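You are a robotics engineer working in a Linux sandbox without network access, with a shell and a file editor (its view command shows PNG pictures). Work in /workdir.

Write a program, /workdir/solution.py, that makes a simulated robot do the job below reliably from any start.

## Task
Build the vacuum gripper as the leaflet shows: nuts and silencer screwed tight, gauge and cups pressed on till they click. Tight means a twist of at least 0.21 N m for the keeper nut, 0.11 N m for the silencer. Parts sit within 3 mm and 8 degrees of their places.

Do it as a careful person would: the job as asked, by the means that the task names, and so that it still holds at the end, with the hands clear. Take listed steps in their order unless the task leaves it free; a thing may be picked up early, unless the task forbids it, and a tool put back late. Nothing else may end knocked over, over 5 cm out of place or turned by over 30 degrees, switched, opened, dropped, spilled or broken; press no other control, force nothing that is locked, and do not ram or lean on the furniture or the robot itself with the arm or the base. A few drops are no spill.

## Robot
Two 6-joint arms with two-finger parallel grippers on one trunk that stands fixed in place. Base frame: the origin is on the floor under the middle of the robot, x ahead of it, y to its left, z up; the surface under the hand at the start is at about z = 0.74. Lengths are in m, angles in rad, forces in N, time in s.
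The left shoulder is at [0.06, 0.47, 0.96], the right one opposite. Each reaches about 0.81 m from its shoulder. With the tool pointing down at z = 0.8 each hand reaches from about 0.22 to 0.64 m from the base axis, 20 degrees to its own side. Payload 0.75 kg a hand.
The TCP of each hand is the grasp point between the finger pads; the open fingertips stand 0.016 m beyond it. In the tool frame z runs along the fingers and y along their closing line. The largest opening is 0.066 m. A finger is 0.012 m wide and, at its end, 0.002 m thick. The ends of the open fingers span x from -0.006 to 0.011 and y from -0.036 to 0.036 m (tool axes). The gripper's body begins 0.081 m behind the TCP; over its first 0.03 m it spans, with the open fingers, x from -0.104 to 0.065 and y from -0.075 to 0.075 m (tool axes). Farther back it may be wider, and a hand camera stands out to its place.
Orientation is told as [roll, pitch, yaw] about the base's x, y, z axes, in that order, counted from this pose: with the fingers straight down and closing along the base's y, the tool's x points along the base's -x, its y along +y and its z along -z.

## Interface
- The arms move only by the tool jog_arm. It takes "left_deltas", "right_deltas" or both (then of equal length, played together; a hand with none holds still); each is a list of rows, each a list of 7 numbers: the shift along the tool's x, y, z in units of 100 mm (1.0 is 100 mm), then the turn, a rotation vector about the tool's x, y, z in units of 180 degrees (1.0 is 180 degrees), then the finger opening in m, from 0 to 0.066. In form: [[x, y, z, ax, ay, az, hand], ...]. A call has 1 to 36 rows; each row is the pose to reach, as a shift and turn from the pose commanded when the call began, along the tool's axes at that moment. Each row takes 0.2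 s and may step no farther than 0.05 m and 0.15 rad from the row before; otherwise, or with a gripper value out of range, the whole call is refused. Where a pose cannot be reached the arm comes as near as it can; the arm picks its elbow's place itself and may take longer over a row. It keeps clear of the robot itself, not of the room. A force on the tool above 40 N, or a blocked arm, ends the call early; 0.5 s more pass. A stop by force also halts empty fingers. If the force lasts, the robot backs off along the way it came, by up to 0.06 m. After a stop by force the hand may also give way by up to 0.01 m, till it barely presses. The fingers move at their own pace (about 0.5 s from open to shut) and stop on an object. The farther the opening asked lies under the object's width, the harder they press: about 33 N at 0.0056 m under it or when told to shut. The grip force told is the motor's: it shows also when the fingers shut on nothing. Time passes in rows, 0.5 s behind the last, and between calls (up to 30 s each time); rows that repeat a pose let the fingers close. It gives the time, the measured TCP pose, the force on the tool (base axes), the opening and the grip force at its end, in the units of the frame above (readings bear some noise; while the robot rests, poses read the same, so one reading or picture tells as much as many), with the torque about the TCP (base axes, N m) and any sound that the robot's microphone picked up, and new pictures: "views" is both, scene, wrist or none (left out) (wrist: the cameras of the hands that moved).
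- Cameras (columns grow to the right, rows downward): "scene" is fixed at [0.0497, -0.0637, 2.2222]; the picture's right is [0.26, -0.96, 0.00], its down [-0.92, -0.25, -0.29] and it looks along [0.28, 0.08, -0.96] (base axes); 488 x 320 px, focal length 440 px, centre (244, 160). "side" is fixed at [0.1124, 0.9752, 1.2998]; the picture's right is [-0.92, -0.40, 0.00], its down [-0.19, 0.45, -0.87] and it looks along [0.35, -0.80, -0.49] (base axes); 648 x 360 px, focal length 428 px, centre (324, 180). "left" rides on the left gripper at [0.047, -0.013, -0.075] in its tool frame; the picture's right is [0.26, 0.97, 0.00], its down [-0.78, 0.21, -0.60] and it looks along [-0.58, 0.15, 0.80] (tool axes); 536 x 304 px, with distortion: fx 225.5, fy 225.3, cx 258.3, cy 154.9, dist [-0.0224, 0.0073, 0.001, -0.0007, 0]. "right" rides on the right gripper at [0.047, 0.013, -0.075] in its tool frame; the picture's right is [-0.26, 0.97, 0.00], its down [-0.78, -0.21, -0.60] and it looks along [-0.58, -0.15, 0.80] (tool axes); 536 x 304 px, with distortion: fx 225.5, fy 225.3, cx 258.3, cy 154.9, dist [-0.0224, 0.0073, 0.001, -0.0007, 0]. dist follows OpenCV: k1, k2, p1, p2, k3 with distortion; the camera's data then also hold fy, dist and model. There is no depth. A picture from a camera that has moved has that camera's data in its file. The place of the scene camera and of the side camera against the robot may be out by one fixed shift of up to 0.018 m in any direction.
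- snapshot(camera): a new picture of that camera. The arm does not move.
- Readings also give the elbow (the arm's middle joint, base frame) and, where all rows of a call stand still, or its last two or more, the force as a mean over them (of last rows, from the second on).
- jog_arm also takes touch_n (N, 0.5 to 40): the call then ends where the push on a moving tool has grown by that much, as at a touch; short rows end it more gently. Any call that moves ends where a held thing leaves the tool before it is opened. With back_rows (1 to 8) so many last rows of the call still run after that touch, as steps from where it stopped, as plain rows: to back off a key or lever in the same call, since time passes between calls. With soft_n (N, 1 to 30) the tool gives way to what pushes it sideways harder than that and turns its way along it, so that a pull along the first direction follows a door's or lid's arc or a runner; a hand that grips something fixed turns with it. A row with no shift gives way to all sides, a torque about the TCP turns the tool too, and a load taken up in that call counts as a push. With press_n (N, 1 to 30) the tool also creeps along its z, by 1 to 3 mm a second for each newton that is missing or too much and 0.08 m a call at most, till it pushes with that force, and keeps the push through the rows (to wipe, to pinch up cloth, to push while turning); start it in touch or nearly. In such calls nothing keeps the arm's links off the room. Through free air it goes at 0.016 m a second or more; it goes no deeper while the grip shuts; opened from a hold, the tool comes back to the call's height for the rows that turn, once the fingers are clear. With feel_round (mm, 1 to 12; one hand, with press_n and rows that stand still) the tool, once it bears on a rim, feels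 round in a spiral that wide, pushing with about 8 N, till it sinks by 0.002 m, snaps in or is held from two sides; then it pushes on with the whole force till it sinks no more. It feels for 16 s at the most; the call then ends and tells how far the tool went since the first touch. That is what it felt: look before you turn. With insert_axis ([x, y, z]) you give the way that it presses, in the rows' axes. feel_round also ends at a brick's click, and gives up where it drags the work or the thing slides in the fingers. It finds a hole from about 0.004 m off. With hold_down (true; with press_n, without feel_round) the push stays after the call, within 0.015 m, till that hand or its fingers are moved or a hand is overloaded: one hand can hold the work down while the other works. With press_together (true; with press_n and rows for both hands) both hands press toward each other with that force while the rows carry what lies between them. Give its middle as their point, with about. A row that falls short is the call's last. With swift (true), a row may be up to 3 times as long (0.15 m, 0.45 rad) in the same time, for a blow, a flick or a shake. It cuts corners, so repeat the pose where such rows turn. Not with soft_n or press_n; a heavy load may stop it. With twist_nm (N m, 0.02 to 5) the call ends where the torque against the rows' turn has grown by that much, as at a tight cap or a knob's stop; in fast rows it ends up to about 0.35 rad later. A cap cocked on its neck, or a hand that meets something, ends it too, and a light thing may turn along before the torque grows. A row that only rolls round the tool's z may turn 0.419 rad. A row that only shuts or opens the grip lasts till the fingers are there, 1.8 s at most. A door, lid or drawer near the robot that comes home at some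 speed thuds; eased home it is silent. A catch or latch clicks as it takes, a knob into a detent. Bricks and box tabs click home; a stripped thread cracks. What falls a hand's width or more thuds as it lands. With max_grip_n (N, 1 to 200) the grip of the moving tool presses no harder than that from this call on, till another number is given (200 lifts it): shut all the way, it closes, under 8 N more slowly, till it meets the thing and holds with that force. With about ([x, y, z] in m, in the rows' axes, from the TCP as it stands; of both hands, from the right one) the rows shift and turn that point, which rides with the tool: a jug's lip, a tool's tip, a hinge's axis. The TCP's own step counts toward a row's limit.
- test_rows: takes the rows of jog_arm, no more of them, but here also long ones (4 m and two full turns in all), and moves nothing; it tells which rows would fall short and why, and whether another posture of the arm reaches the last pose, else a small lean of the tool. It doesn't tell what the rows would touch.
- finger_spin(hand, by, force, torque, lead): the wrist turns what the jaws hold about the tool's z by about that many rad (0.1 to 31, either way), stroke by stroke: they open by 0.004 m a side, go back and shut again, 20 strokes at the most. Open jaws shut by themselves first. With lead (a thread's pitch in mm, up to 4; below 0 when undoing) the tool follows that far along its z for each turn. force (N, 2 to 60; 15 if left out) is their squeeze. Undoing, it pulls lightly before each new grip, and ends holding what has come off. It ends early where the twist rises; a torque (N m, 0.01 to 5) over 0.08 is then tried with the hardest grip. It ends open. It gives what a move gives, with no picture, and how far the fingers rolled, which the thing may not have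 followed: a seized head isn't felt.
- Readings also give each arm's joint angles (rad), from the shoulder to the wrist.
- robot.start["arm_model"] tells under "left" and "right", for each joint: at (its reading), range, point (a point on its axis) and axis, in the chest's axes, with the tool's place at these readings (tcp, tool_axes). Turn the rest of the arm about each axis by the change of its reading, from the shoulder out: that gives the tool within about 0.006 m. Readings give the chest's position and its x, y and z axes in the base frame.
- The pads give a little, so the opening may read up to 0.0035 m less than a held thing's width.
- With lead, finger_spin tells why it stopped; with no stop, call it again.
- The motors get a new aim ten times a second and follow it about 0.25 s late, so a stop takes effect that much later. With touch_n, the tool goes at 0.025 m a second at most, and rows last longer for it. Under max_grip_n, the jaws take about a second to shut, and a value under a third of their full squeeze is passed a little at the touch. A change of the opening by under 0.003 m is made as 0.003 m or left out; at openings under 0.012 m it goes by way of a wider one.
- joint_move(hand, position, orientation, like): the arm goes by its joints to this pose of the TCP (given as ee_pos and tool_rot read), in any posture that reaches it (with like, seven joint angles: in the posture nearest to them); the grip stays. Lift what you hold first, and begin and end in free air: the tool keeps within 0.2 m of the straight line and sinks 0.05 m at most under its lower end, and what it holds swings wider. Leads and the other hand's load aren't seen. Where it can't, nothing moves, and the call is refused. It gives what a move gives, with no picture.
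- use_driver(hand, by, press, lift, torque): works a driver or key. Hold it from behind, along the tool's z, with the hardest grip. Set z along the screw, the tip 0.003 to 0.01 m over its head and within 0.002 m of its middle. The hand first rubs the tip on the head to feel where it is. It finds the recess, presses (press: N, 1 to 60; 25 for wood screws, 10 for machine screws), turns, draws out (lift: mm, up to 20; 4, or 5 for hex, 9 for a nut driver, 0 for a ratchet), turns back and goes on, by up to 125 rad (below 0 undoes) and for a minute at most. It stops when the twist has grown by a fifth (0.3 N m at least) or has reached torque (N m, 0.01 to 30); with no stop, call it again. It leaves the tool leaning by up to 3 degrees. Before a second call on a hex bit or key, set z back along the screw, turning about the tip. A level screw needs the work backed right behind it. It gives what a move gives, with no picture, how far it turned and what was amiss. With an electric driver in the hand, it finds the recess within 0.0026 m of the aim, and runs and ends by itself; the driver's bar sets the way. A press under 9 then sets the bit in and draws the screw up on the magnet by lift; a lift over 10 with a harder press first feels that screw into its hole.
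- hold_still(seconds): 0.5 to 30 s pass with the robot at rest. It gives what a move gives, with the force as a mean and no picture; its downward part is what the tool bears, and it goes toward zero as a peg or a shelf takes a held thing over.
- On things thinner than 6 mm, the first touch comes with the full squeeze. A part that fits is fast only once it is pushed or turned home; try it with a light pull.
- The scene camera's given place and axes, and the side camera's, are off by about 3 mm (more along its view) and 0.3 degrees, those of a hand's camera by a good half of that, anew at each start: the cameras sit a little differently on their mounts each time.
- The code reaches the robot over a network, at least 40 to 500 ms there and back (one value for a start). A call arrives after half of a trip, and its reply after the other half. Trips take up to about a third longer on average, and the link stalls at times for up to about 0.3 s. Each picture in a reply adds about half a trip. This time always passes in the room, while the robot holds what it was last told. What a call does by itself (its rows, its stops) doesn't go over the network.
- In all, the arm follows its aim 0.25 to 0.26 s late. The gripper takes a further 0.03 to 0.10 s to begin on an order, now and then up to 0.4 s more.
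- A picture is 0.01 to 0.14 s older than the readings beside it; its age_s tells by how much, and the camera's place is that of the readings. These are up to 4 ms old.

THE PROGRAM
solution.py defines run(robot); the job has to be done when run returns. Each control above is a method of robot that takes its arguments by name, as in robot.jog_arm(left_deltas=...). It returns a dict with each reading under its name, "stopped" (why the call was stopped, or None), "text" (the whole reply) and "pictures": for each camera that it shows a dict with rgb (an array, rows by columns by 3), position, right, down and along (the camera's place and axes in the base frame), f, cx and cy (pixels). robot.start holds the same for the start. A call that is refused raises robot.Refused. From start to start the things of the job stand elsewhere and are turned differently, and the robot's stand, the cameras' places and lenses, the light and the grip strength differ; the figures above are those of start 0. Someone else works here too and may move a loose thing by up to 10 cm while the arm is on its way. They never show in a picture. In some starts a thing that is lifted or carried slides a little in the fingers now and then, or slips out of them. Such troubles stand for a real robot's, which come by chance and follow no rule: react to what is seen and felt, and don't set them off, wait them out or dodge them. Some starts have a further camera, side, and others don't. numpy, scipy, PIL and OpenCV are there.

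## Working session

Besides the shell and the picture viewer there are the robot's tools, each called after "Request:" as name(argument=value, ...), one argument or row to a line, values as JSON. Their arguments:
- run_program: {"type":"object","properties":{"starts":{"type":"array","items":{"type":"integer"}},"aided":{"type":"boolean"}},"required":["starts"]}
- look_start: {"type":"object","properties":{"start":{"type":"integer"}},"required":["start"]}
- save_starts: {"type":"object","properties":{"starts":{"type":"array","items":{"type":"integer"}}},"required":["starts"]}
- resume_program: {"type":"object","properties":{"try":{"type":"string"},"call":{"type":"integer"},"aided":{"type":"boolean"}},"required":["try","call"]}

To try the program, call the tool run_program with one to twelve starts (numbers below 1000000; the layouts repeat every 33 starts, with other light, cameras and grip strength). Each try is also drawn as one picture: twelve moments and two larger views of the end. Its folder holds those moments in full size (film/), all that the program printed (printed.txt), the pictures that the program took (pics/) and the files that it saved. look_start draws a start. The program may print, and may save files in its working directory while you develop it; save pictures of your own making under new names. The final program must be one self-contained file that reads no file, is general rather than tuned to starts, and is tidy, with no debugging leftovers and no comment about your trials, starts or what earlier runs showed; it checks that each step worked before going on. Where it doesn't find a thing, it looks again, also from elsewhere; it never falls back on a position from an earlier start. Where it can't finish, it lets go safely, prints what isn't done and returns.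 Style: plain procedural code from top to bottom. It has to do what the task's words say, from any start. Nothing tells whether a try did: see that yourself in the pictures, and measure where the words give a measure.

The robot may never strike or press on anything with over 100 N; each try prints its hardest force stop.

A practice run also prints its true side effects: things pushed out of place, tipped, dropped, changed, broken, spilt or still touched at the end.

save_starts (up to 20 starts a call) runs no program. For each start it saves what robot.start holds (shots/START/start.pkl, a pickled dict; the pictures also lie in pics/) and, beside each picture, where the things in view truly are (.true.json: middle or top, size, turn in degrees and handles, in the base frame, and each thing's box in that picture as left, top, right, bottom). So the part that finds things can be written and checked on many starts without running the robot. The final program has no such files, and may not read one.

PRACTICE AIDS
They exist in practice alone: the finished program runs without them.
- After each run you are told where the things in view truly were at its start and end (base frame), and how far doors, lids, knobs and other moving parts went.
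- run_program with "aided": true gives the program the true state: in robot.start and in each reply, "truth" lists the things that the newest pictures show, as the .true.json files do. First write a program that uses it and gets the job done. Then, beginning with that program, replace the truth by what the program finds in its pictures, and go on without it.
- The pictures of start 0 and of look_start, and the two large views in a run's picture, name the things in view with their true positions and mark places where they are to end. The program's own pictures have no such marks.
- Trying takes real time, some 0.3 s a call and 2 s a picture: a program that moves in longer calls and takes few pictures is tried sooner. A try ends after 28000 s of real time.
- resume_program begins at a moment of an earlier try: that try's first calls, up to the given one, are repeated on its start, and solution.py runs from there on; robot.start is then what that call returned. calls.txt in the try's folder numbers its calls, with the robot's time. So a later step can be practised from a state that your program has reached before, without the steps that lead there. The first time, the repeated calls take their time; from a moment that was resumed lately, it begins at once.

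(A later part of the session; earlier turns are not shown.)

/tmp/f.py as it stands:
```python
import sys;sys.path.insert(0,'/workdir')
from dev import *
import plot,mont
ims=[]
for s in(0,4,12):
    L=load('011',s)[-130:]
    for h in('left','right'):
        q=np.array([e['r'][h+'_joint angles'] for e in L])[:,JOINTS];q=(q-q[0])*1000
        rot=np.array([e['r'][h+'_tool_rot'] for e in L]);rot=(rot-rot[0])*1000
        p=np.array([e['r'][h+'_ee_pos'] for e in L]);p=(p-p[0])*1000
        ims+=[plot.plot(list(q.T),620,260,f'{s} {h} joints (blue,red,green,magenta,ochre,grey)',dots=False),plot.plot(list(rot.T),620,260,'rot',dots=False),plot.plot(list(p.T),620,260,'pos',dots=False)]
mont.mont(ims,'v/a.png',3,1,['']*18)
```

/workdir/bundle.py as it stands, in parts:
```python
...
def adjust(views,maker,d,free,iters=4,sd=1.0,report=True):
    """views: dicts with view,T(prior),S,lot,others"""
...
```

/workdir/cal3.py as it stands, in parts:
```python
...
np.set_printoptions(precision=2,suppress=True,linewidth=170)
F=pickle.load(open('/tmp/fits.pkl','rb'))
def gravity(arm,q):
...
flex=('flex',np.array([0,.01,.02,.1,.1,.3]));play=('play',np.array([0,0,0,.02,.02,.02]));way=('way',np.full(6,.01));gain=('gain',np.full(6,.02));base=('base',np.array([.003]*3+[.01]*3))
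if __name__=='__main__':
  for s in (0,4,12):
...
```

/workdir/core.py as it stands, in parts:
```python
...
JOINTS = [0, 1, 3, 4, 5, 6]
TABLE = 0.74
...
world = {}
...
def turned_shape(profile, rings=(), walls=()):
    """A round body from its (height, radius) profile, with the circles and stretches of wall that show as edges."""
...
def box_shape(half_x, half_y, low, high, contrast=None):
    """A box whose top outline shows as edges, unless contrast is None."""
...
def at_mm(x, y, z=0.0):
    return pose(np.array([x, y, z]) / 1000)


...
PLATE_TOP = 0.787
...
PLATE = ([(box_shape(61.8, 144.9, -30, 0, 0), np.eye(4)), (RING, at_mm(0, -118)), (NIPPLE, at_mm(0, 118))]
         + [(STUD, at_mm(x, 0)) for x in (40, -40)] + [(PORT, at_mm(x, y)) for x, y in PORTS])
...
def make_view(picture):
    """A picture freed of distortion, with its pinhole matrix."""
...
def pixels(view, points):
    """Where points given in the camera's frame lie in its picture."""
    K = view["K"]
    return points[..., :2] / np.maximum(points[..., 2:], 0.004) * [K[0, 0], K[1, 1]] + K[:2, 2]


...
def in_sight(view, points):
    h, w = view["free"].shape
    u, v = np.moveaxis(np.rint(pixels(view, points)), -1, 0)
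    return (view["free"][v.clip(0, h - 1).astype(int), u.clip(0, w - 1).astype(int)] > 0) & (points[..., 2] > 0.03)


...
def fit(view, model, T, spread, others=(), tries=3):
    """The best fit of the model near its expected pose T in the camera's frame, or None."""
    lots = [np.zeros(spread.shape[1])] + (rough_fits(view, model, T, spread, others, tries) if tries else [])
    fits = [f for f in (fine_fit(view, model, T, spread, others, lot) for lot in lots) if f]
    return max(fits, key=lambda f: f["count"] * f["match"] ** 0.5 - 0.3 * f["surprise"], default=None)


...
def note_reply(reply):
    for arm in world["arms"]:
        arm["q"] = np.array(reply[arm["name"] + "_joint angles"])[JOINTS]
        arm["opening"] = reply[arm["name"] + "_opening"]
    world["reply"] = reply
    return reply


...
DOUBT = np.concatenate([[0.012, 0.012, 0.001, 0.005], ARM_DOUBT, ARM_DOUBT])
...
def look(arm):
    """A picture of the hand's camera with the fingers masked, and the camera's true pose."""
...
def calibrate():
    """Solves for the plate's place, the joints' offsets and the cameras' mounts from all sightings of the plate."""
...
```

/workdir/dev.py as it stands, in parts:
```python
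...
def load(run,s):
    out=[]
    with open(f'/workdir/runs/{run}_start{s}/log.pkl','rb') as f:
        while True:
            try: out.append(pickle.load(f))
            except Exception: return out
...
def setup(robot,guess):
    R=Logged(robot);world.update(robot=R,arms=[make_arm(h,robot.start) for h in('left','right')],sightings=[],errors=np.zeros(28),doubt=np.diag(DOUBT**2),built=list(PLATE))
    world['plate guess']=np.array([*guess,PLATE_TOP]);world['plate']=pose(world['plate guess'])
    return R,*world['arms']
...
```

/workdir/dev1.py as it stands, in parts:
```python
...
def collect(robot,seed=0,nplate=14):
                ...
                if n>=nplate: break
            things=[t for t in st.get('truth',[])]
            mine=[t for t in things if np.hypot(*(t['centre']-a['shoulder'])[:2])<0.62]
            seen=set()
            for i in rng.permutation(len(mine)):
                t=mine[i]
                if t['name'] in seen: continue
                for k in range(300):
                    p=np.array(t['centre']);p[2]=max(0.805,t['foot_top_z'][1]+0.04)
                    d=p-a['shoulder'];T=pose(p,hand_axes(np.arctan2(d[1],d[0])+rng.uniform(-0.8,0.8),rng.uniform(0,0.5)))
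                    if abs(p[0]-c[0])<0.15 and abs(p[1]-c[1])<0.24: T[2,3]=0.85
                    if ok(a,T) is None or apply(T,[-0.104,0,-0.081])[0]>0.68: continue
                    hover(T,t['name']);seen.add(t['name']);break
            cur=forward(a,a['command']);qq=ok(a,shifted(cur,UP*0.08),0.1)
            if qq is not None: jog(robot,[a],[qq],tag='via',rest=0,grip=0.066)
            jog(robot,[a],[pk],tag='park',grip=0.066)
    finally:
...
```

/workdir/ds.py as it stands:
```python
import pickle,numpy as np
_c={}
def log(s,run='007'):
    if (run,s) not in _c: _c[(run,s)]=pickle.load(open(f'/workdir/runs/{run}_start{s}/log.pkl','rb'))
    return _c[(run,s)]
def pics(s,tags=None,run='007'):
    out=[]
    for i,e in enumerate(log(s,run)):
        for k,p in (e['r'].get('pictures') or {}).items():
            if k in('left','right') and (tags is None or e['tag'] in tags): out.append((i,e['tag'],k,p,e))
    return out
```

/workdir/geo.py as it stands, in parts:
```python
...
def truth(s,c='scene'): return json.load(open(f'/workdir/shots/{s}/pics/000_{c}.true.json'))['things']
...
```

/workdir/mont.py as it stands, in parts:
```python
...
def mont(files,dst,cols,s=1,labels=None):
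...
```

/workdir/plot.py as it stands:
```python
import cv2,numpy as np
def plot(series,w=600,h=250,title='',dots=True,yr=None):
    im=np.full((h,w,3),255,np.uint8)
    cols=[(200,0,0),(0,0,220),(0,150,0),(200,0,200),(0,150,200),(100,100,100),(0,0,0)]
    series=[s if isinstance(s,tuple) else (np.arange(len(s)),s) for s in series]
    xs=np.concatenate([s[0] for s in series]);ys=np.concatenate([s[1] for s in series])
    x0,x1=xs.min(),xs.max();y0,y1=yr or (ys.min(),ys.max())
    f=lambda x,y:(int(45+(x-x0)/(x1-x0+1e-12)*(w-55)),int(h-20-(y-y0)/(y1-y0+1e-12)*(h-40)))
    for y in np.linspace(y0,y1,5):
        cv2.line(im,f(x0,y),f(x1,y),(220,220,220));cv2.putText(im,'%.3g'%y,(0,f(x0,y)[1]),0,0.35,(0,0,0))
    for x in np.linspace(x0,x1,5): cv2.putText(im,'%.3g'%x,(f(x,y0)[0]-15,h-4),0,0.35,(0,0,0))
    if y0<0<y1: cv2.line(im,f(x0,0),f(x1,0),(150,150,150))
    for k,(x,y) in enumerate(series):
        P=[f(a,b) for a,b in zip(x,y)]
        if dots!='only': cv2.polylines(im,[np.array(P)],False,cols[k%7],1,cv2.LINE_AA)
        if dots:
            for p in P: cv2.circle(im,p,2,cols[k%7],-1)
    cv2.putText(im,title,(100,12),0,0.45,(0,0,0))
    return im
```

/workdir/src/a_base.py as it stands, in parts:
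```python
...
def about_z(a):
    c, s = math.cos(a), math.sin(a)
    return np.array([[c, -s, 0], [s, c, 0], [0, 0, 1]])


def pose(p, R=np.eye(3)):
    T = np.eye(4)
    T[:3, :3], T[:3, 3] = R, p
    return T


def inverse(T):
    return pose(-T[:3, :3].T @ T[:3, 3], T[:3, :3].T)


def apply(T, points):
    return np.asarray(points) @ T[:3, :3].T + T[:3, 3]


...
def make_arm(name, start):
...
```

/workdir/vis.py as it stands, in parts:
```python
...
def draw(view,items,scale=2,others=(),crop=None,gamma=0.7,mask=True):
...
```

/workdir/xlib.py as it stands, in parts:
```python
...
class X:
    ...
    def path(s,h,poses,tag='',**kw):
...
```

Request:
run_program(
  starts=[0,4,12],
)

```text
start 0: the program ran to its end; ended at 155 s after 133 calls; force stops 0; side effects: none; picture: runs/011_start0/film.png
truly, at the start (base frame, m): bronze filter middle [0.628, 0.326, 0.755], turned 137.0 degrees; cup stem middle [0.276, 0.515, 0.765], turned -95.0 degrees; bronze filter middle [0.464, 0.302, 0.755], turned -126.0 degrees; cup stem middle [0.57, 0.592, 0.765], turned 141.0 degrees; bronze filter middle [0.332, 0.14, 0.755], turned -10.0 degrees; cup stem middle [0.392, 0.415, 0.765], turned -36.0 degrees; bronze filter middle [0.456, 0.509, 0.755], turned -3.0 degrees; cup stem middle [0.319, 0.08, 0.765], turned 104.0 degrees; keeper bar middle [0.418, -0.158, 0.745], turned 83.0 degrees; keeper bar middle [0.315, -0.249, 0.745], turned 85.0 degrees; ejector cartridge middle [0.497, 0.405, 0.756], turned 8.0 degrees; bellows cup middle [0.6, 0.092, 0.758], turned -62.0 degrees; bellows cup middle [0.667, -0.318, 0.758], turned 82.0 degrees; bellows cup middle [0.38, -0.397, 0.758], turned 1.0 degrees; bellows cup middle [0.527, -0.261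, 0.758], turned -42.0 degrees; keeper nut middle [0.508, -0.102, 0.75], turned 4.0 degrees
truly, at the end (base frame, m): bronze filter middle [0.628, 0.326, 0.755], turned 137.0 degrees; cup stem middle [0.276, 0.515, 0.765], turned -95.0 degrees; bronze filter middle [0.464, 0.302, 0.755], turned -126.0 degrees; cup stem middle [0.57, 0.592, 0.765], turned 141.0 degrees; bronze filter middle [0.332, 0.14, 0.755], turned -10.0 degrees; cup stem middle [0.392, 0.415, 0.765], turned -36.0 degrees; bronze filter middle [0.456, 0.509, 0.755], turned -3.0 degrees; cup stem middle [0.319, 0.08, 0.765], turned 104.0 degrees; keeper bar middle [0.418, -0.158, 0.745], turned 83.0 degrees; keeper bar middle [0.315, -0.249, 0.745], turned 85.0 degrees; ejector cartridge middle [0.497, 0.405, 0.756], turned 8.0 degrees; bellows cup middle [0.6, 0.092, 0.758], turned -62.0 degrees; bellows cup middle [0.667, -0.318, 0.758], turned 82.0 degrees; bellows cup middle [0.38, -0.397, 0.758], turned 1.0 degrees; bellows cup middle [0.527, -0.261, 0.758], turned -42.0 degrees; keeper nut middle [0.508, -0.102, 0.75], turned 4.0 degrees

start 4: the program ran to its end; ended at 135 s after 133 calls; force stops 0; side effects: none; picture: runs/011_start4/film.png
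truly, at the start (base frame, m): bronze filter middle [0.374, 0.07, 0.755], turned 49.0 degrees; cup stem middle [0.45, 0.368, 0.765], turned -172.0 degrees; bronze filter middle [0.486, 0.223, 0.755], turned -84.0 degrees; cup stem middle [0.51, 0.449, 0.765], turned -121.0 degrees; bronze filter middle [0.331, 0.186, 0.755], turned 26.0 degrees; cup stem middle [0.609, -0.005, 0.765], turned 114.0 degrees; bronze filter middle [0.282, 0.147, 0.755], turned 94.0 degrees; cup stem middle [0.293, 0.075, 0.765], turned -118.0 degrees; keeper bar middle [0.435, -0.431, 0.745], turned 116.0 degrees; keeper bar middle [0.339, -0.349, 0.745], turned 94.0 degrees; ejector cartridge middle [0.413, 0.233, 0.756], turned -60.0 degrees; bellows cup middle [0.494, -0.271, 0.758], turned 166.0 degrees; bellows cup middle [0.667, -0.378, 0.758], turned 129.0 degrees; bellows cup middle [0.603, -0.095, 0.758], turned 57.0 degrees; bellows cup middle [0.304, -0.101, 0.758], turned 1.0 degrees; keeper nut middle [0.587, -0.309, 0.75], turned 5.0 degrees
truly, at the end (base frame, m): bronze filter middle [0.374, 0.07, 0.755], turned 49.0 degrees; cup stem middle [0.45, 0.368, 0.765], turned -172.0 degrees; bronze filter middle [0.486, 0.223, 0.755], turned -84.0 degrees; cup stem middle [0.51, 0.449, 0.765], turned -121.0 degrees; bronze filter middle [0.331, 0.186, 0.755], turned 26.0 degrees; cup stem middle [0.609, -0.005, 0.765], turned 114.0 degrees; bronze filter middle [0.282, 0.147, 0.755], turned 94.0 degrees; cup stem middle [0.293, 0.075, 0.765], turned -118.0 degrees; keeper bar middle [0.435, -0.431, 0.745], turned 116.0 degrees; keeper bar middle [0.339, -0.349, 0.745], turned 94.0 degrees; ejector cartridge middle [0.413, 0.233, 0.756], turned -60.0 degrees; bellows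 cup middle [0.494, -0.271, 0.758], turned 166.0 degrees; bellows cup middle [0.667, -0.378, 0.758], turned 129.0 degrees; bellows cup middle [0.603, -0.095, 0.758], turned 57.0 degrees; bellows cup middle [0.304, -0.101, 0.758], turned 1.0 degrees; keeper nut middle [0.587, -0.309, 0.75], turned 5.0 degrees

start 12: the program ran to its end; ended at 149 s after 133 calls; force stops 0; side effects: none; picture: runs/011_start12/film.png
truly, at the start (base frame, m): bronze filter middle [0.505, 0.286, 0.755], turned -66.0 degrees; cup stem middle [0.285, 0.245, 0.765], turned -120.0 degrees; bronze filter middle [0.461, 0.391, 0.759], turned 18.0 degrees; cup stem middle [0.495, 0.019, 0.765], turned -77.0 degrees; bronze filter middle [0.524, 0.107, 0.755], turned -83.0 degrees; cup stem middle [0.196, 0.121, 0.765], turned 62.0 degrees; bronze filter middle [0.546, 0.498, 0.755], turned -67.0 degrees; cup stem middle [0.599, 0.266, 0.765], turned 73.0 degrees; keeper bar middle [0.368, -0.307, 0.745], turned 75.0 degrees; keeper bar middle [0.218, -0.239, 0.745], turned -99.0 degrees; ejector cartridge middle [0.194, 0.185, 0.756], turned -25.0 degrees; bellows cup middle [0.535, -0.395, 0.758], turned 112.0 degrees; bellows cup middle [0.451, -0.274, 0.758], turned -175.0 degrees; bellows cup middle [0.22, -0.032, 0.758], turned 87.0 degrees; bellows cup middle [0.446, -0.524, 0.758], turned -9.0 degrees; keeper nut middle [0.512, -0.098, 0.75], turned 174.0 degrees
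truly, at the end (base frame, m): bronze filter middle [0.505, 0.286, 0.755], turned -66.0 degrees; cup stem middle [0.285, 0.245, 0.765], turned -120.0 degrees; bronze filter middle [0.461, 0.391, 0.759], turned 18.0 degrees; cup stem middle [0.495, 0.019, 0.765], turned -77.0 degrees; bronze filter middle [0.524, 0.107, 0.755], turned -83.0 degrees; cup stem middle [0.196, 0.121, 0.765], turned 62.0 degrees; bronze filter middle [0.546, 0.498, 0.755], turned -67.0 degrees; cup stem middle [0.599, 0.266, 0.765], turned 73.0 degrees; keeper bar middle [0.368, -0.307, 0.745], turned 75.0 degrees; keeper bar middle [0.218, -0.239, 0.745], turned -99.0 degrees; ejector cartridge middle [0.194, 0.185, 0.756], turned -25.0 degrees; bellows cup middle [0.535, -0.395, 0.758], turned 112.0 degrees; bellows cup middle [0.451, -0.274, 0.758], turned -175.0 degrees; bellows cup middle [0.22, -0.032, 0.758], turned 87.0 degrees; bellows cup middle [0.446, -0.524, 0.758], turned -9.0 degrees; keeper nut middle [0.512, -0.098, 0.75], turned 174.0 degrees
```

```bash
cd /workdir; python /tmp/f.py
```

```text
(no output)
```

View /workdir/v/a.png

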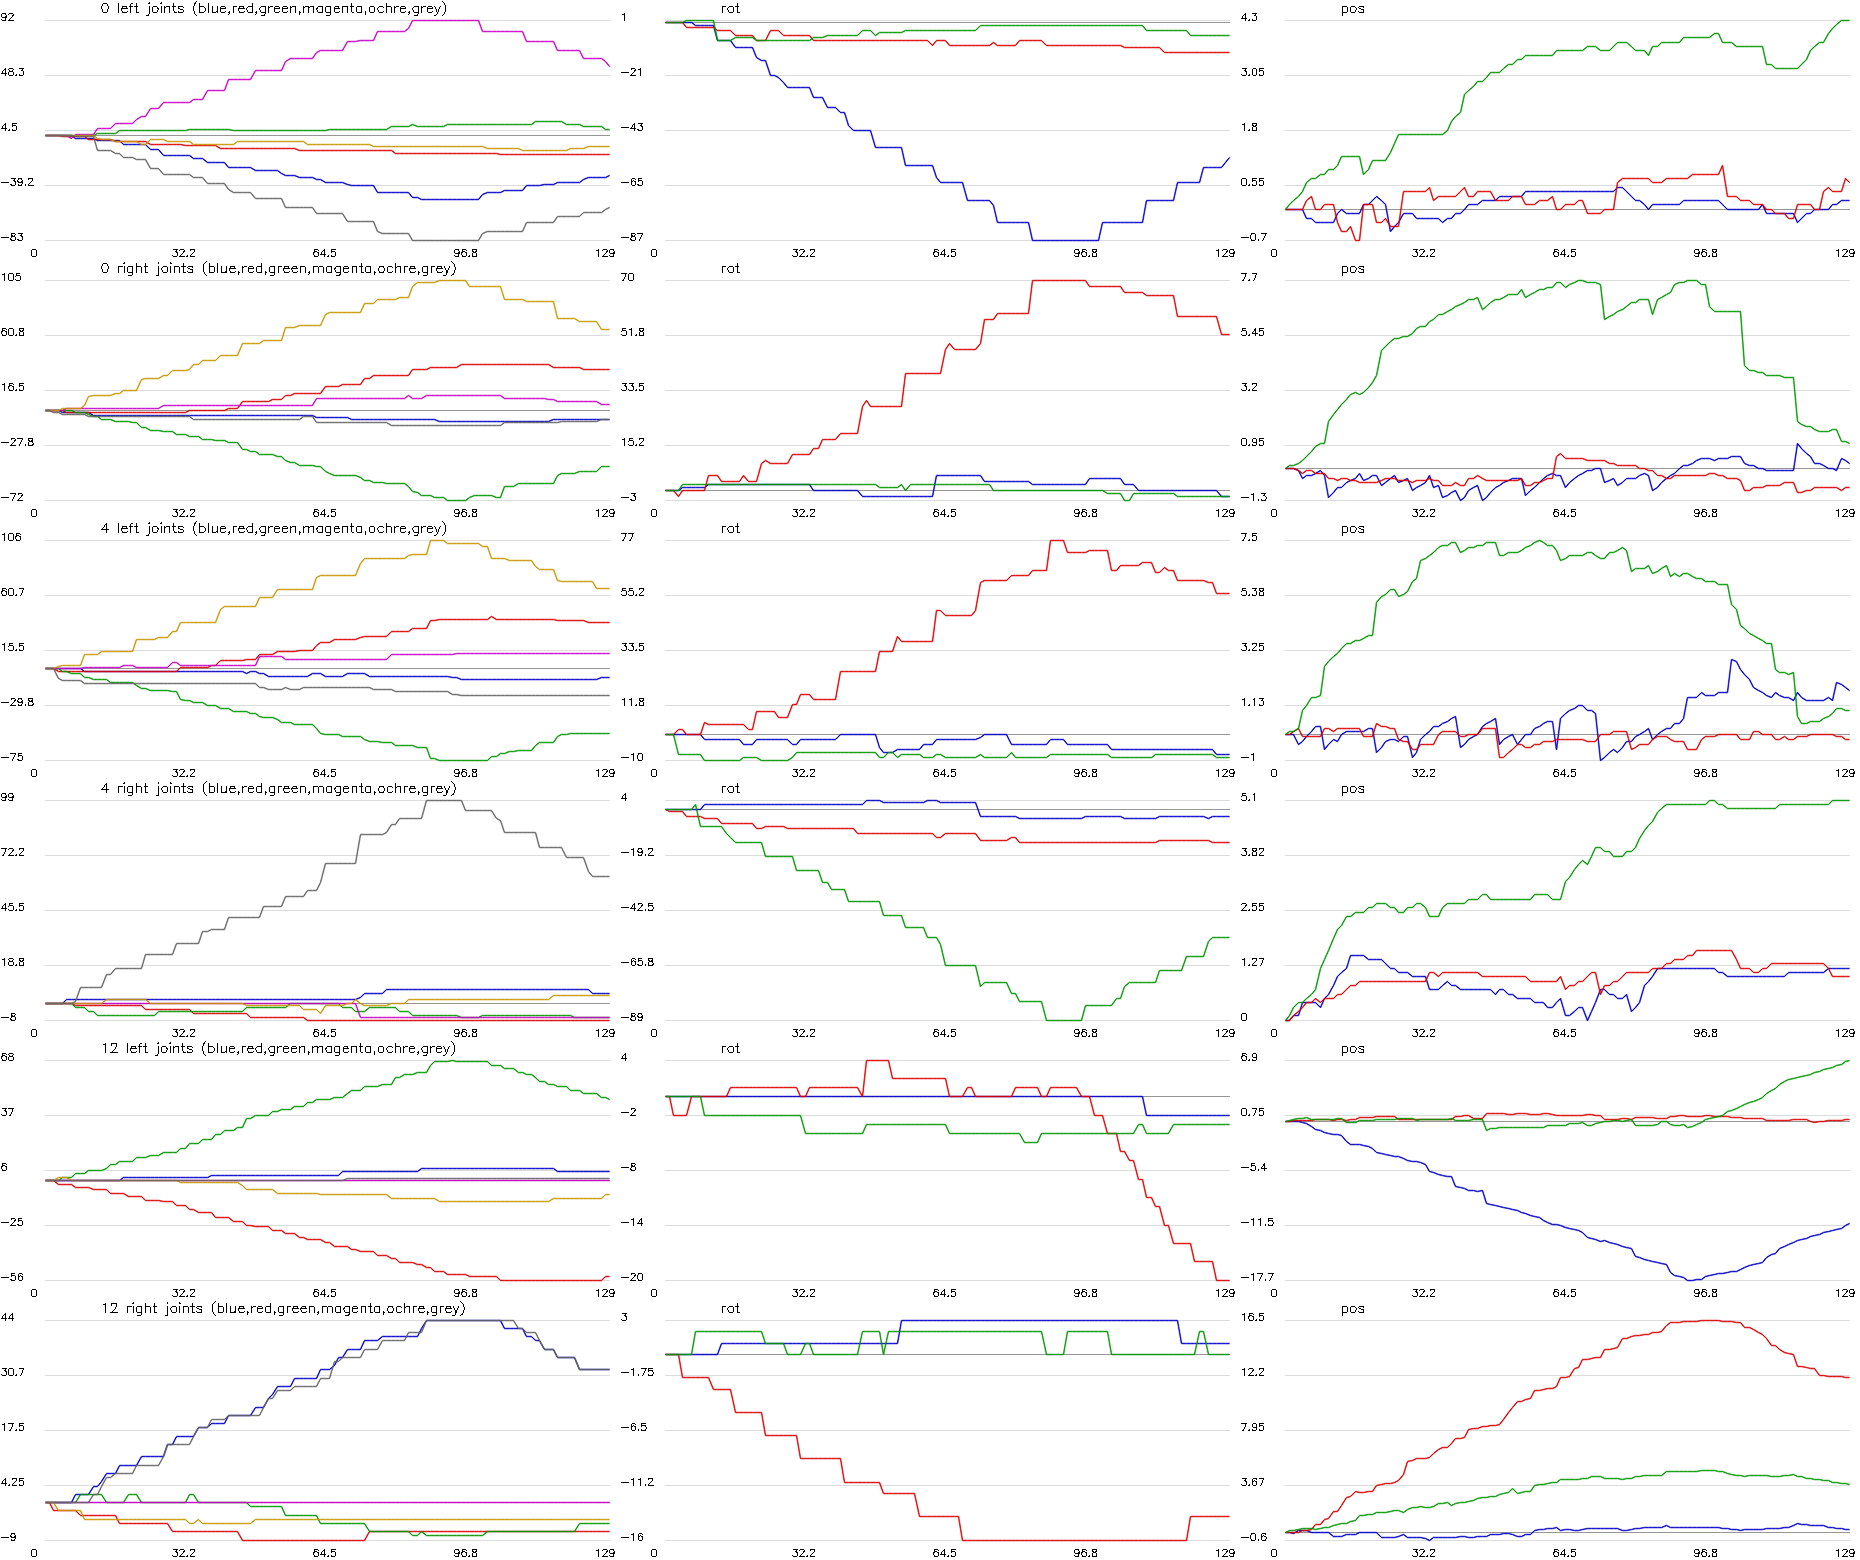

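```bash
cd /workdir; cat > /tmp/f.py <<'E'
import sys;sys.path.insert(0,'/workdir')
from dev import *
for s,h,js in[(4,'right',[5,3]),(0,'left',[3,5]),(0,'right',[4,3]),(4,'left',[4,3])]:
    L=load('011',s)[-131:]
    q=np.array([e['r'][h+'_joint angles'] for e in L])[:,JOINTS];d=np.rint(np.diff(q,axis=0)/0.001534).astype(int)
    print(s,h,L[0]['r'][h+'_tool_rot'],L[0]['r'][h+'_joint angles'])
    for j in js: print('  j%d'%j,' '.join('%d:%+d'%(k+1,x) for k,x in enumerate(d[:,j]) if x))
E
python /tmp/f.py
```

```text
4 right [0.0, 0.007, -0.001] [0.134, 0.08, 0.0, 1.854, 0.002, 1.215, 0.134]
  j5 1:-1 8:+1 9:+5 15:+4 17:+2 24:+5 31:+3 37:+4 39:+1 43:+4 51:+3 56:+3 61:+2 64:+3 65:+6 73:+9 79:+1 80:+3 82:+2 88:+6 97:-3 104:-3 105:-1 106:-4 114:-5 120:-3 125:-5 126:-1
  j3 73:-5
0 left [0.005, 0.005, 0.003] [0.14, 0.08, 0.0, 1.852, -0.003, 1.216, 0.143]
  j3 7:-1 8:+2 13:+3 17:+3 22:+2 23:+1 25:+5 28:+3 35:+2 38:+5 43:+6 49:+5 56:+5 57:+1 63:+3 64:+1 70:+5 73:+1 77:+5 84:+1 85:+5 101:-6 111:-5 118:-5 124:-5 129:-1 130:-3
  j5 1:-1 8:-1 13:-7 17:-1 19:-2 22:-1 25:-5 28:-3 35:-1 38:-3 43:-3 44:-1 49:-3 56:-5 63:-3 70:-4 77:-5 78:-1 85:-3 101:+3 102:+1 111:+5 118:+3 124:+2 129:+1 130:+1
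0 right [-0.007, 0.004, 0.0] [0.141, 0.082, 0.0, 1.85, -0.007, 1.215, 0.143]
  j4 1:-3 5:+1 10:+1 11:+5 12:+1 17:+1 19:+1 23:+6 24:+1 28:+1 30:+3 34:+1 35:+3 37:+2 41:+3 46:+7 51:+1 56:+7 59:+1 65:+6 66:+1 74:+5 77:+2 82:+1 85:+6 86:+2 91:+1 98:-3 106:-7 111:-1 118:-9 123:-1 128:-5
  j3 6:+1 28:+1 63:+4 84:+1 85:-1 88:+1 106:-1 116:-1 118:-1 128:-1
4 left [0.011, 0.003, 0.004] [0.141, 0.077, 0.0, 1.855, -0.01, 1.213, 0.148]
  j4 4:+1 5:+1 10:+6 14:+1 22:+7 27:+1 30:+3 32:+5 41:+7 42:+1 50:+5 54:+4 63:+7 64:+1 73:+7 74:+3 84:+1 85:+1 89:+8 93:-2 101:-1 103:-7 107:-1 113:-3 114:-1 118:-6 119:-1 127:-4
  j3 10:+1 19:+1 22:-1 30:+3 32:-1 50:+5 56:-1 80:+3 95:+1
```

```bash
cd /workdir; cat > cal5.py <<'E'
from dev import *
import ds,vis,mont,geo
from bundle import *
def shapes(kind,d):
    g=lambda *k:[d[x] for x in k]
    if kind=='filter':
        return turned_shape([(0,d['r']),(30,d['r'])],[(0,d['r0'],0),(d['h'],d['r1'],0)],[(1,d['r'],29,d['r'],0)])
    if kind=='cartridge':
        return turned_shape([(0,d['r']),(32,d['r'])],[(0,d['r0'],0),(d['h'],d['r1'],0)],[(1,d['r'],30,d['r'],0)])
    if kind=='stem':
        return turned_shape([(0,15),(d['fh'],15),(d['fh'],d['r']),(d['h'],d['r']),(d['h'],d['pr']),(50,d['pr'])],[(d['fh'],d['fr'],0),(d['h'],d['r1'],0),(d['ph'],d['pr1'],0)],[(d['fh']+1,d['r'],d['h']-1,d['r'],0),(42,d['pr'],49,d['pr'],0)])
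    if kind=='cup':
        return turned_shape([(0,d['sr']),(12,d['sr']),(d['bh'],d['br']),(28,14),(36,24)],[(d['h'],d['r'],0),(d['bh'],d['br'],0),(d['hh'],d['hr'],0)],[(1,d['sr'],11,d['sr'],0)])
    if kind=='nut':
        return turned_shape([(0,8),(d['bh'],8),(d['bh'],d['r']),(21,d['r'])],[(d['h'],d['r'],0),(d['bh'],d['r'],0),(d['h'],d['hr'],0)],[(d['bh']+1,d['r'],20,d['r'],0)])
    if kind=='gauge':
        return turned_shape([(0,9),(d['bh'],9),(d['bh'],d['r']),(d['h'],d['r'])],[(d['h'],d['dr'],-1),(d['bh'],d['r'],0)],[(d['bh']+1,d['r'],d['h']-2,d['r'],0)])
    if kind=='silencer':
        return turned_shape([(0,d['r']),(20,d['r']),(20,d['r2']),(d['h'],d['r2'])],[(d['h'],d['r1'],-1),(0,d['r'],0)],[(1,d['r'],18,d['r'],0),(22,d['r2'],d['h']-2,d['r2'],0)])
def model(kind,d):
    if kind=='bar': return [(box_shape(d['hx'],d['hy'],0,d['h'],0),np.eye(4)),(turned_shape([],[(d['h'],d['cr'],0)]),np.eye(4))]+[(turned_shape([],[(d['h'],d['er'],0)]),at_mm(0,y*d['ey'])) for y in(-1,1)]
    return [(shapes(kind,d),np.eye(4))]
D=dict(filter=dict(r=7,r0=7,r1=6.7,h=30),cartridge=dict(r=9,r0=9,r1=8.5,h=31),stem=dict(fh=3,fr=15,r=11,h=38,r1=10.5,pr=4.5,ph=50,pr1=4),cup=dict(sr=9,bh=22,br=22,h=36,r=24,hh=32,hr=3.5),
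       nut=dict(bh=7,r=14.5,h=21,hr=4),bar=dict(hx=18,hy=90,h=10,cr=5,er=12,ey=70),gauge=dict(bh=14,r=20,h=30,dr=18),silencer=dict(r=17,r2=16,r1=15,h=42))
NAMES={'bronze filter':'filter','cup stem':'stem','keeper bar':'bar','ejector cartridge':'cartridge','bellows cup':'cup','keeper nut':'nut'}
class Fake:
    def snapshot(s,camera): return s.r
def replay(s):
    L=ds.log(s);F=Fake();world.update(robot=F,arms=[make_arm(h,L[0]['r']) for h in('left','right')],sightings=[],errors=np.zeros(28),doubt=np.diag(DOUBT**2),built=list(PLATE))
    world['plate guess']=np.array([*{0:(0.486,0.1),4:(0.48,0.0),12:(0.387,0.0)}[s],PLATE_TOP]);world['plate']=pose(world['plate guess'])
    A={a['name']:a for a in world['arms']}
    for o in pickle.load(open('/tmp/fits.pkl','rb')):
        if o['s']==s: world['sightings'].append((A[o['k']],np.array(L[o['i']]['r'][o['k']+'_joint angles'])[JOINTS],o['f']))
    calibrate();calibrate();print(s,world['plate'][:3,3],[(a['offsets']*1000).round() for a in A.values()])
    V=[]
    for i,t,k,p,e in ds.pics(s):
        F.r=e['r'];note_reply(e['r']);V.append(look(A[k]))
    return V
EXTRA={0:[('gauge',0.607,0.19),('silencer',0.345,0.187)],4:[('gauge',0.375,0.425),('silencer',0.625,0.362)],12:[]}
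if __name__=='__main__':
    obs={k:[] for k in D}
    for s in(0,4,12):
        V=replay(s);things=[(NAMES[t['name']],*t['centre'][:2],math.radians(t['yaw']-90)) for t in geo.truth(s) if t['foot_top_z'][0]<0.7415]+[(*e,0) for e in EXTRA[s]]
        for v in V:
            for kind,x,y,yaw in things:
                T=inverse(v['T'])@pose([x,y,TABLE],about_z(yaw));top=apply(T,[[0,0,0],[0,0,0.035]])
                if T[2,3]>0.21 or not in_sight(v,top).all(): continue
                back=v['T'][:3,:3].T;S=np.zeros((6,6));S[:3,:3]=back*([0.01,0.01,0.001] if kind in('gauge','silencer') else [0.003,0.003,0.001]);S[3:,3:]=back*[0.003,0.003,0.02 if kind=='bar' else 1e-6]
                plate=[(sh,inverse(v['T'])@world['plate']@l) for sh,l in PLATE[:1]]
                f=fit(v,model(kind,D[kind]),T,S,plate,3)
                if f and f['match']>0.3 and f['count']>15:
                    W=v['T']@f['T'];obs[kind].append(dict(view=v,T=f['T'],S=S,lot=np.zeros(6),others=plate,s=s,d=(W[:2,3]-[x,y])*1000))
            v.pop('maps',None)
    ims=[];labs=[]
    for kind in D:
        O=obs[kind];print(kind,len(O),np.round(np.median([o['d'] for o in O],0),1),np.round(np.std([o['d'] for o in O],0),1))
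        D[kind]=d=adjust(O,lambda d:model(kind,d),D[kind],list(D[kind]),5,1.5)
        for o in sorted(O,key=lambda o:o['T'][2,3])[:3]:
            c=apply(o['f']['T'],[0,0,0.018]);h=int((0.07 if kind=='bar' else 0.034)*225/c[2]);im=vis.draw(o['view'],[(model(kind,d),o['f']['T'],(0,255,255))],4,crop=(*pixels(o['view'],c),h),mask=False)
            ims.append(cv2.resize(im,(300,300),interpolation=cv2.INTER_AREA));labs.append('%s %.2f'%(kind,o['f']['match']))
    mont.mont(ims,'v/a.png',6,1,labs)
E
time python cal5.py
```

```text
0 [0.48678866 0.09252448 0.78654627] [array([ -8.,  -1.,  -7.,  62., -17., -14.]), array([  2.,   7.,  -3., -53.,  21.,  16.])]
4 [4.78889818e-01 8.90317234e-05 7.86111607e-01] [array([ 21.,   0.,   6., -54.,  16., -44.]), array([  9.,   0.,   1., -22.,  23., -13.])]
12 [0.38778866 0.00245261 0.78729345] [array([-16.,  -3.,  -7.,  24.,  23.,  34.]), array([-29.,  -6.,   2.,  84., -17.,  -8.])]
filter 15 [-0.1 -0.5] [4.8 3.8]
r=6.96(0.03) r0=6.94(0.10) r1=6.94(0.07) h=28.37(0.24)
0: n165 m0.87 o-0.07 | 1: n197 m0.78 o0.12 | 2: n403 m0.95 o-0.04
cartridge 2 [ 4.2 -6.2] [3.1 1. ]
r=8.93(0.13) r0=9.06(0.24) r1=8.07(0.14) h=31.65(0.55)
0: n36 m0.81 o0.03 | 1: n61 m0.50 o-0.13 | 2: n68 m0.66 o-0.03
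stem 13 [1.4 1. ] [4.7 2.7]
fh=3.01(0.76) fr=15.02(0.09) r=10.99(0.07) h=38.22(0.62) r1=11.05(0.07) pr=4.68(0.12) ph=50.00(0.59) pr1=3.81(0.07)
0: n401 m0.82 o0.02 | 1: n393 m0.81 o-0.00 | 2: n153 m0.75 o-0.00 | 3: n399 m0.58 o0.00 | 4: n79 m0.48 o0.15
cup 15 [-4.   0.2] [3.8 4.2]
sr=9.00(0.32) bh=22.14(0.62) br=23.28(0.11) h=36.15(0.57) r=23.86(0.10) hh=32.00(1.50) hr=3.50(1.50)
0: n1036 m0.87 o-0.02 | 1: n517 m0.83 o0.03 | 3: n14 m0.40 o0.48
nut 6 [-0.2 -3.2] [3.1 5.1]
bh=7.61(0.87) r=14.47(0.10) h=20.72(0.80) hr=4.18(0.10)
0: n269 m0.77 o-0.08 | 1: n143 m0.75 o0.08 | 2: n79 m0.86 o-0.04 | 3: n62 m0.83 o0.12
bar 2 [-3.7 -2.8] [1.6 3.4]
hx=18.01(0.17) hy=90.10(0.82) h=10.17(1.17) cr=4.65(0.15) er=12.28(0.20) ey=70.29(0.65)
0: n30 m0.98 o-0.02 | 1: n60 m0.99 o0.04 | 2: n13 m0.97 o-0.02 | 3: n13 m0.97 o0.07 | 100: n36 m0.70 o-0.06 | 200: n28 m0.92 o-0.02 | 300: n21 m0.75 o0.03
gauge 0 nan nan
bh=14.00(1.50) r=20.00(1.50) h=30.00(1.50) dr=18.00(1.50)

silencer 1 [ 12.7 -12. ] [0. 0.]
r=16.60(0.26) r2=16.09(0.25) r1=14.39(0.25) h=41.40(0.54)
0: n41 m0.71 o-0.04 | 1: n25 m0.47 o-0.09 | 2: n14 m0.81 o-0.05 | 3: n16 m0.72 o-0.06
numpy/_core/fromnumeric.py:3860: RuntimeWarning: Mean of empty slice.
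  return _methods._mean(a, axis=axis, dtype=dtype,
numpy/_core/_methods.py:144: RuntimeWarning: invalid value encountered in scalar divide
  ret = ret.dtype.type(ret / rcount)
numpy/_core/_methods.py:222: RuntimeWarning: Degrees of freedom <= 0 for slice
  ret = _var(a, axis=axis, dtype=dtype, out=out, ddof=ddof,
numpy/_core/_methods.py:180: RuntimeWarning: invalid value encountered in divide
  arrmean = um.true_divide(arrmean, div, out=arrmean,
numpy/_core/_methods.py:214: RuntimeWarning: invalid value encountered in scalar divide
  ret = ret.dtype.type(ret / rcount)

real	0m22.924s
user	0m21.032s
sys	0m1.665s
```

```bash
cd /workdir; ls src; ls runs
```

```text
a_base.py
b_shapes.py
c_edges.py
d_motion.py
e_calibrate.py
003_start0
004_start0
005_start0
005_start1
006_start0
007_start0
007_start12
007_start4
008_start0
008_start4
009_start4
010_start0
010_start12
010_start4
011_start0
011_start12
011_start4
```

View /workdir/v/a.png

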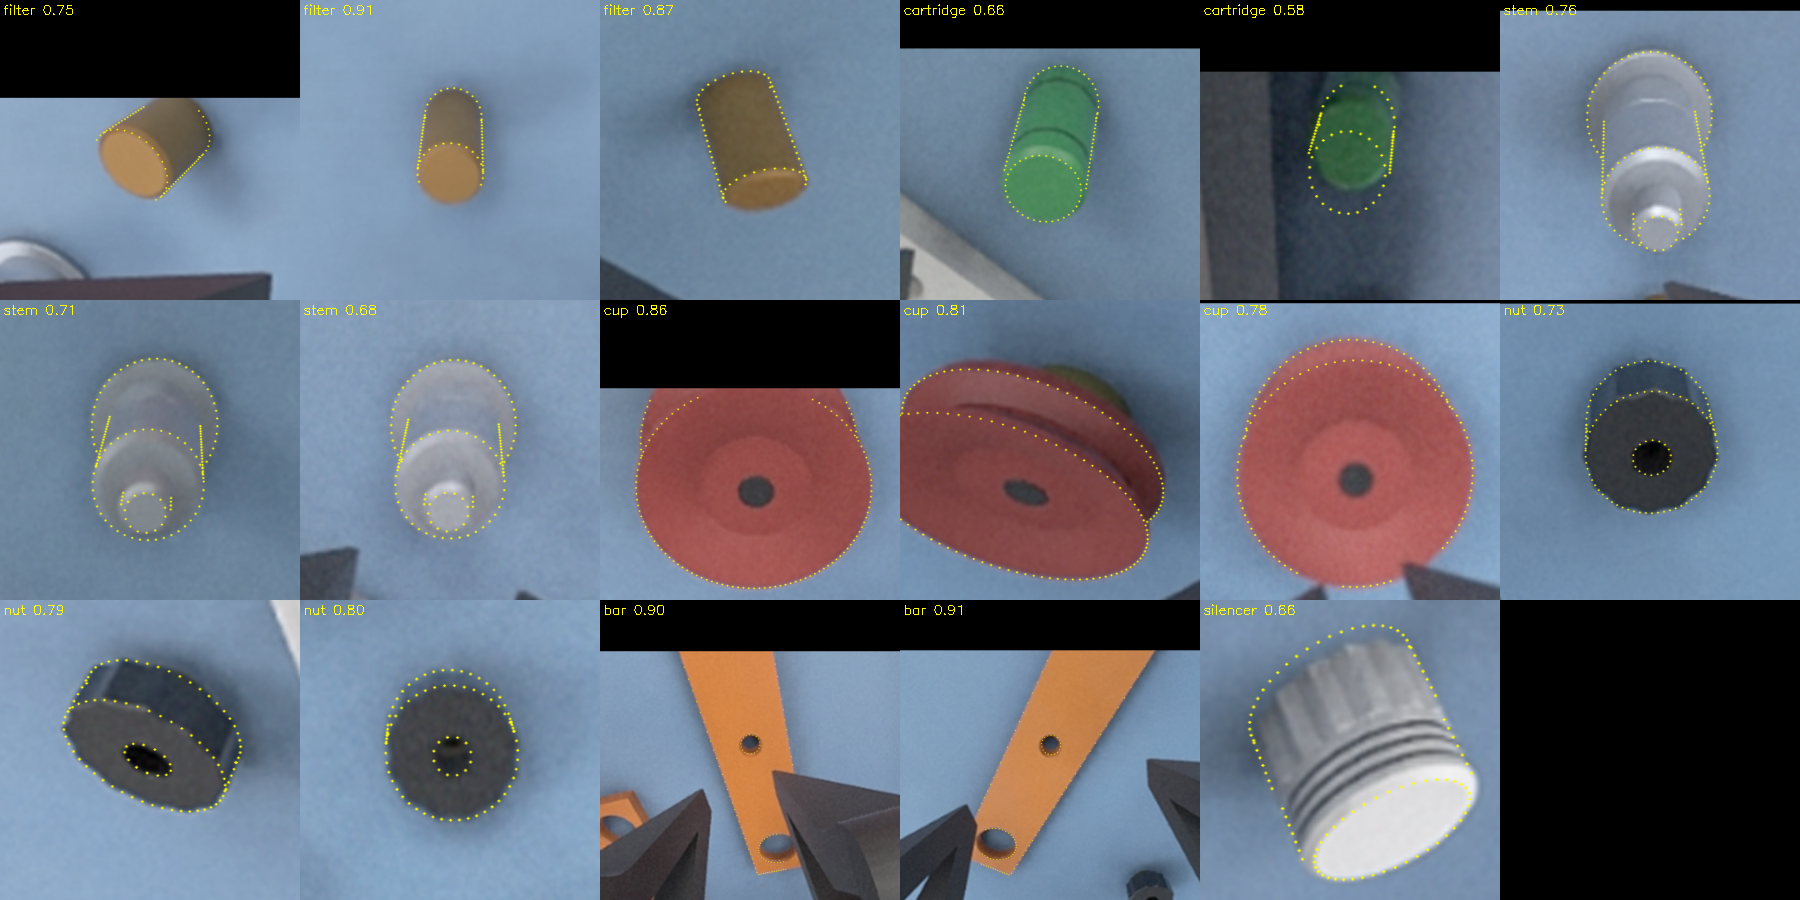

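```bash
cd /workdir; cat > cal6.py <<'E'
from core import *
import geo,vis,mont,pickle
ims=[];labs=[];out={}
for s in range(33):
    st=geo.load(s);best=None
    for cam in('side','scene'):
        if cam not in st['pictures']: continue
        v=make_view(st['pictures'][cam]);back=v['T'][:3,:3].T
        S=np.zeros((6,3));S[:3]=back*[0.025,0.04,0.005]
        for x in(0.40,0.46,0.52):
            for y in(-0.1,0,0.1):
                f=fit(v,PLATE,inverse(v['T'])@pose([x,y,PLATE_TOP]),S,(),2)
                if f and f['count']>25 and (best is None or f['match']>best[0]['match']): best=(f,v,cam)
    f,v,cam=best;W=v['T']@f['T'];out[s]=W[:3,3]
    h=int(0.2*v['K'][0,0]/f['T'][2,3]);ims.append(cv2.resize(vis.draw(v,[(PLATE,f['T'],(0,255,0))],2,crop=(*pixels(v,f['T'][:3,3]),h),mask=False),(200,200),interpolation=cv2.INTER_AREA));labs.append('%d %.3f %.3f'%(s,*W[:2,3]))
    print(s,cam[:2],'%.2f %.3f %.3f'%(f['match'],*W[:2,3]),end=' | ')
pickle.dump(out,open('plates.pkl','wb'));mont.mont(ims,'v/a.png',9,1,labs)
E
time python cal6.py
```

```text
0 si 0.81 0.492 0.099 | 1 si 0.84 0.492 0.159 | 2 sc 0.86 0.494 0.014 | 3 si 0.81 0.476 0.001 | 4 sc 0.86 0.483 0.011 | 5 sc 0.84 0.483 0.004 | 6 sc 0.88 0.478 0.005 | 7 sc 0.81 0.539 0.049 | 8 si 0.80 0.488 0.100 | 9 si 0.76 0.476 0.203 | 10 si 0.78 0.488 0.153 | 11 sc 0.88 0.424 0.038 | 12 sc 0.85 0.399 0.001 | 13 si 0.82 0.425 0.050 | 14 si 0.82 0.480 -0.003 | 15 sc 0.85 0.489 -0.008 | 16 si 0.80 0.486 0.107 | 17 sc 0.85 0.499 0.105 | 18 sc 0.86 0.537 -0.011 | 19 sc 0.87 0.440 0.029 | 20 si 0.81 0.489 0.012 | 21 sc 0.89 0.439 0.048 | 22 sc 0.86 0.427 -0.051 | 23 sc 0.83 0.480 -0.113 | 24 sc 0.83 0.478 0.046 | 25 si 0.83 0.474 -0.004 | 26 si 0.82 0.490 0.053 | 27 sc 0.85 0.474 0.094 | 28 sc 0.84 0.490 0.045 | 29 si 0.83 0.483 0.095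 | 30 si 0.85 0.479 0.099 | 31 si 0.84 0.440 0.050 | 32 si 0.82 0.475 0.006 | 
real	2m44.291s
user	2m33.385s
sys	0m2.900s
```

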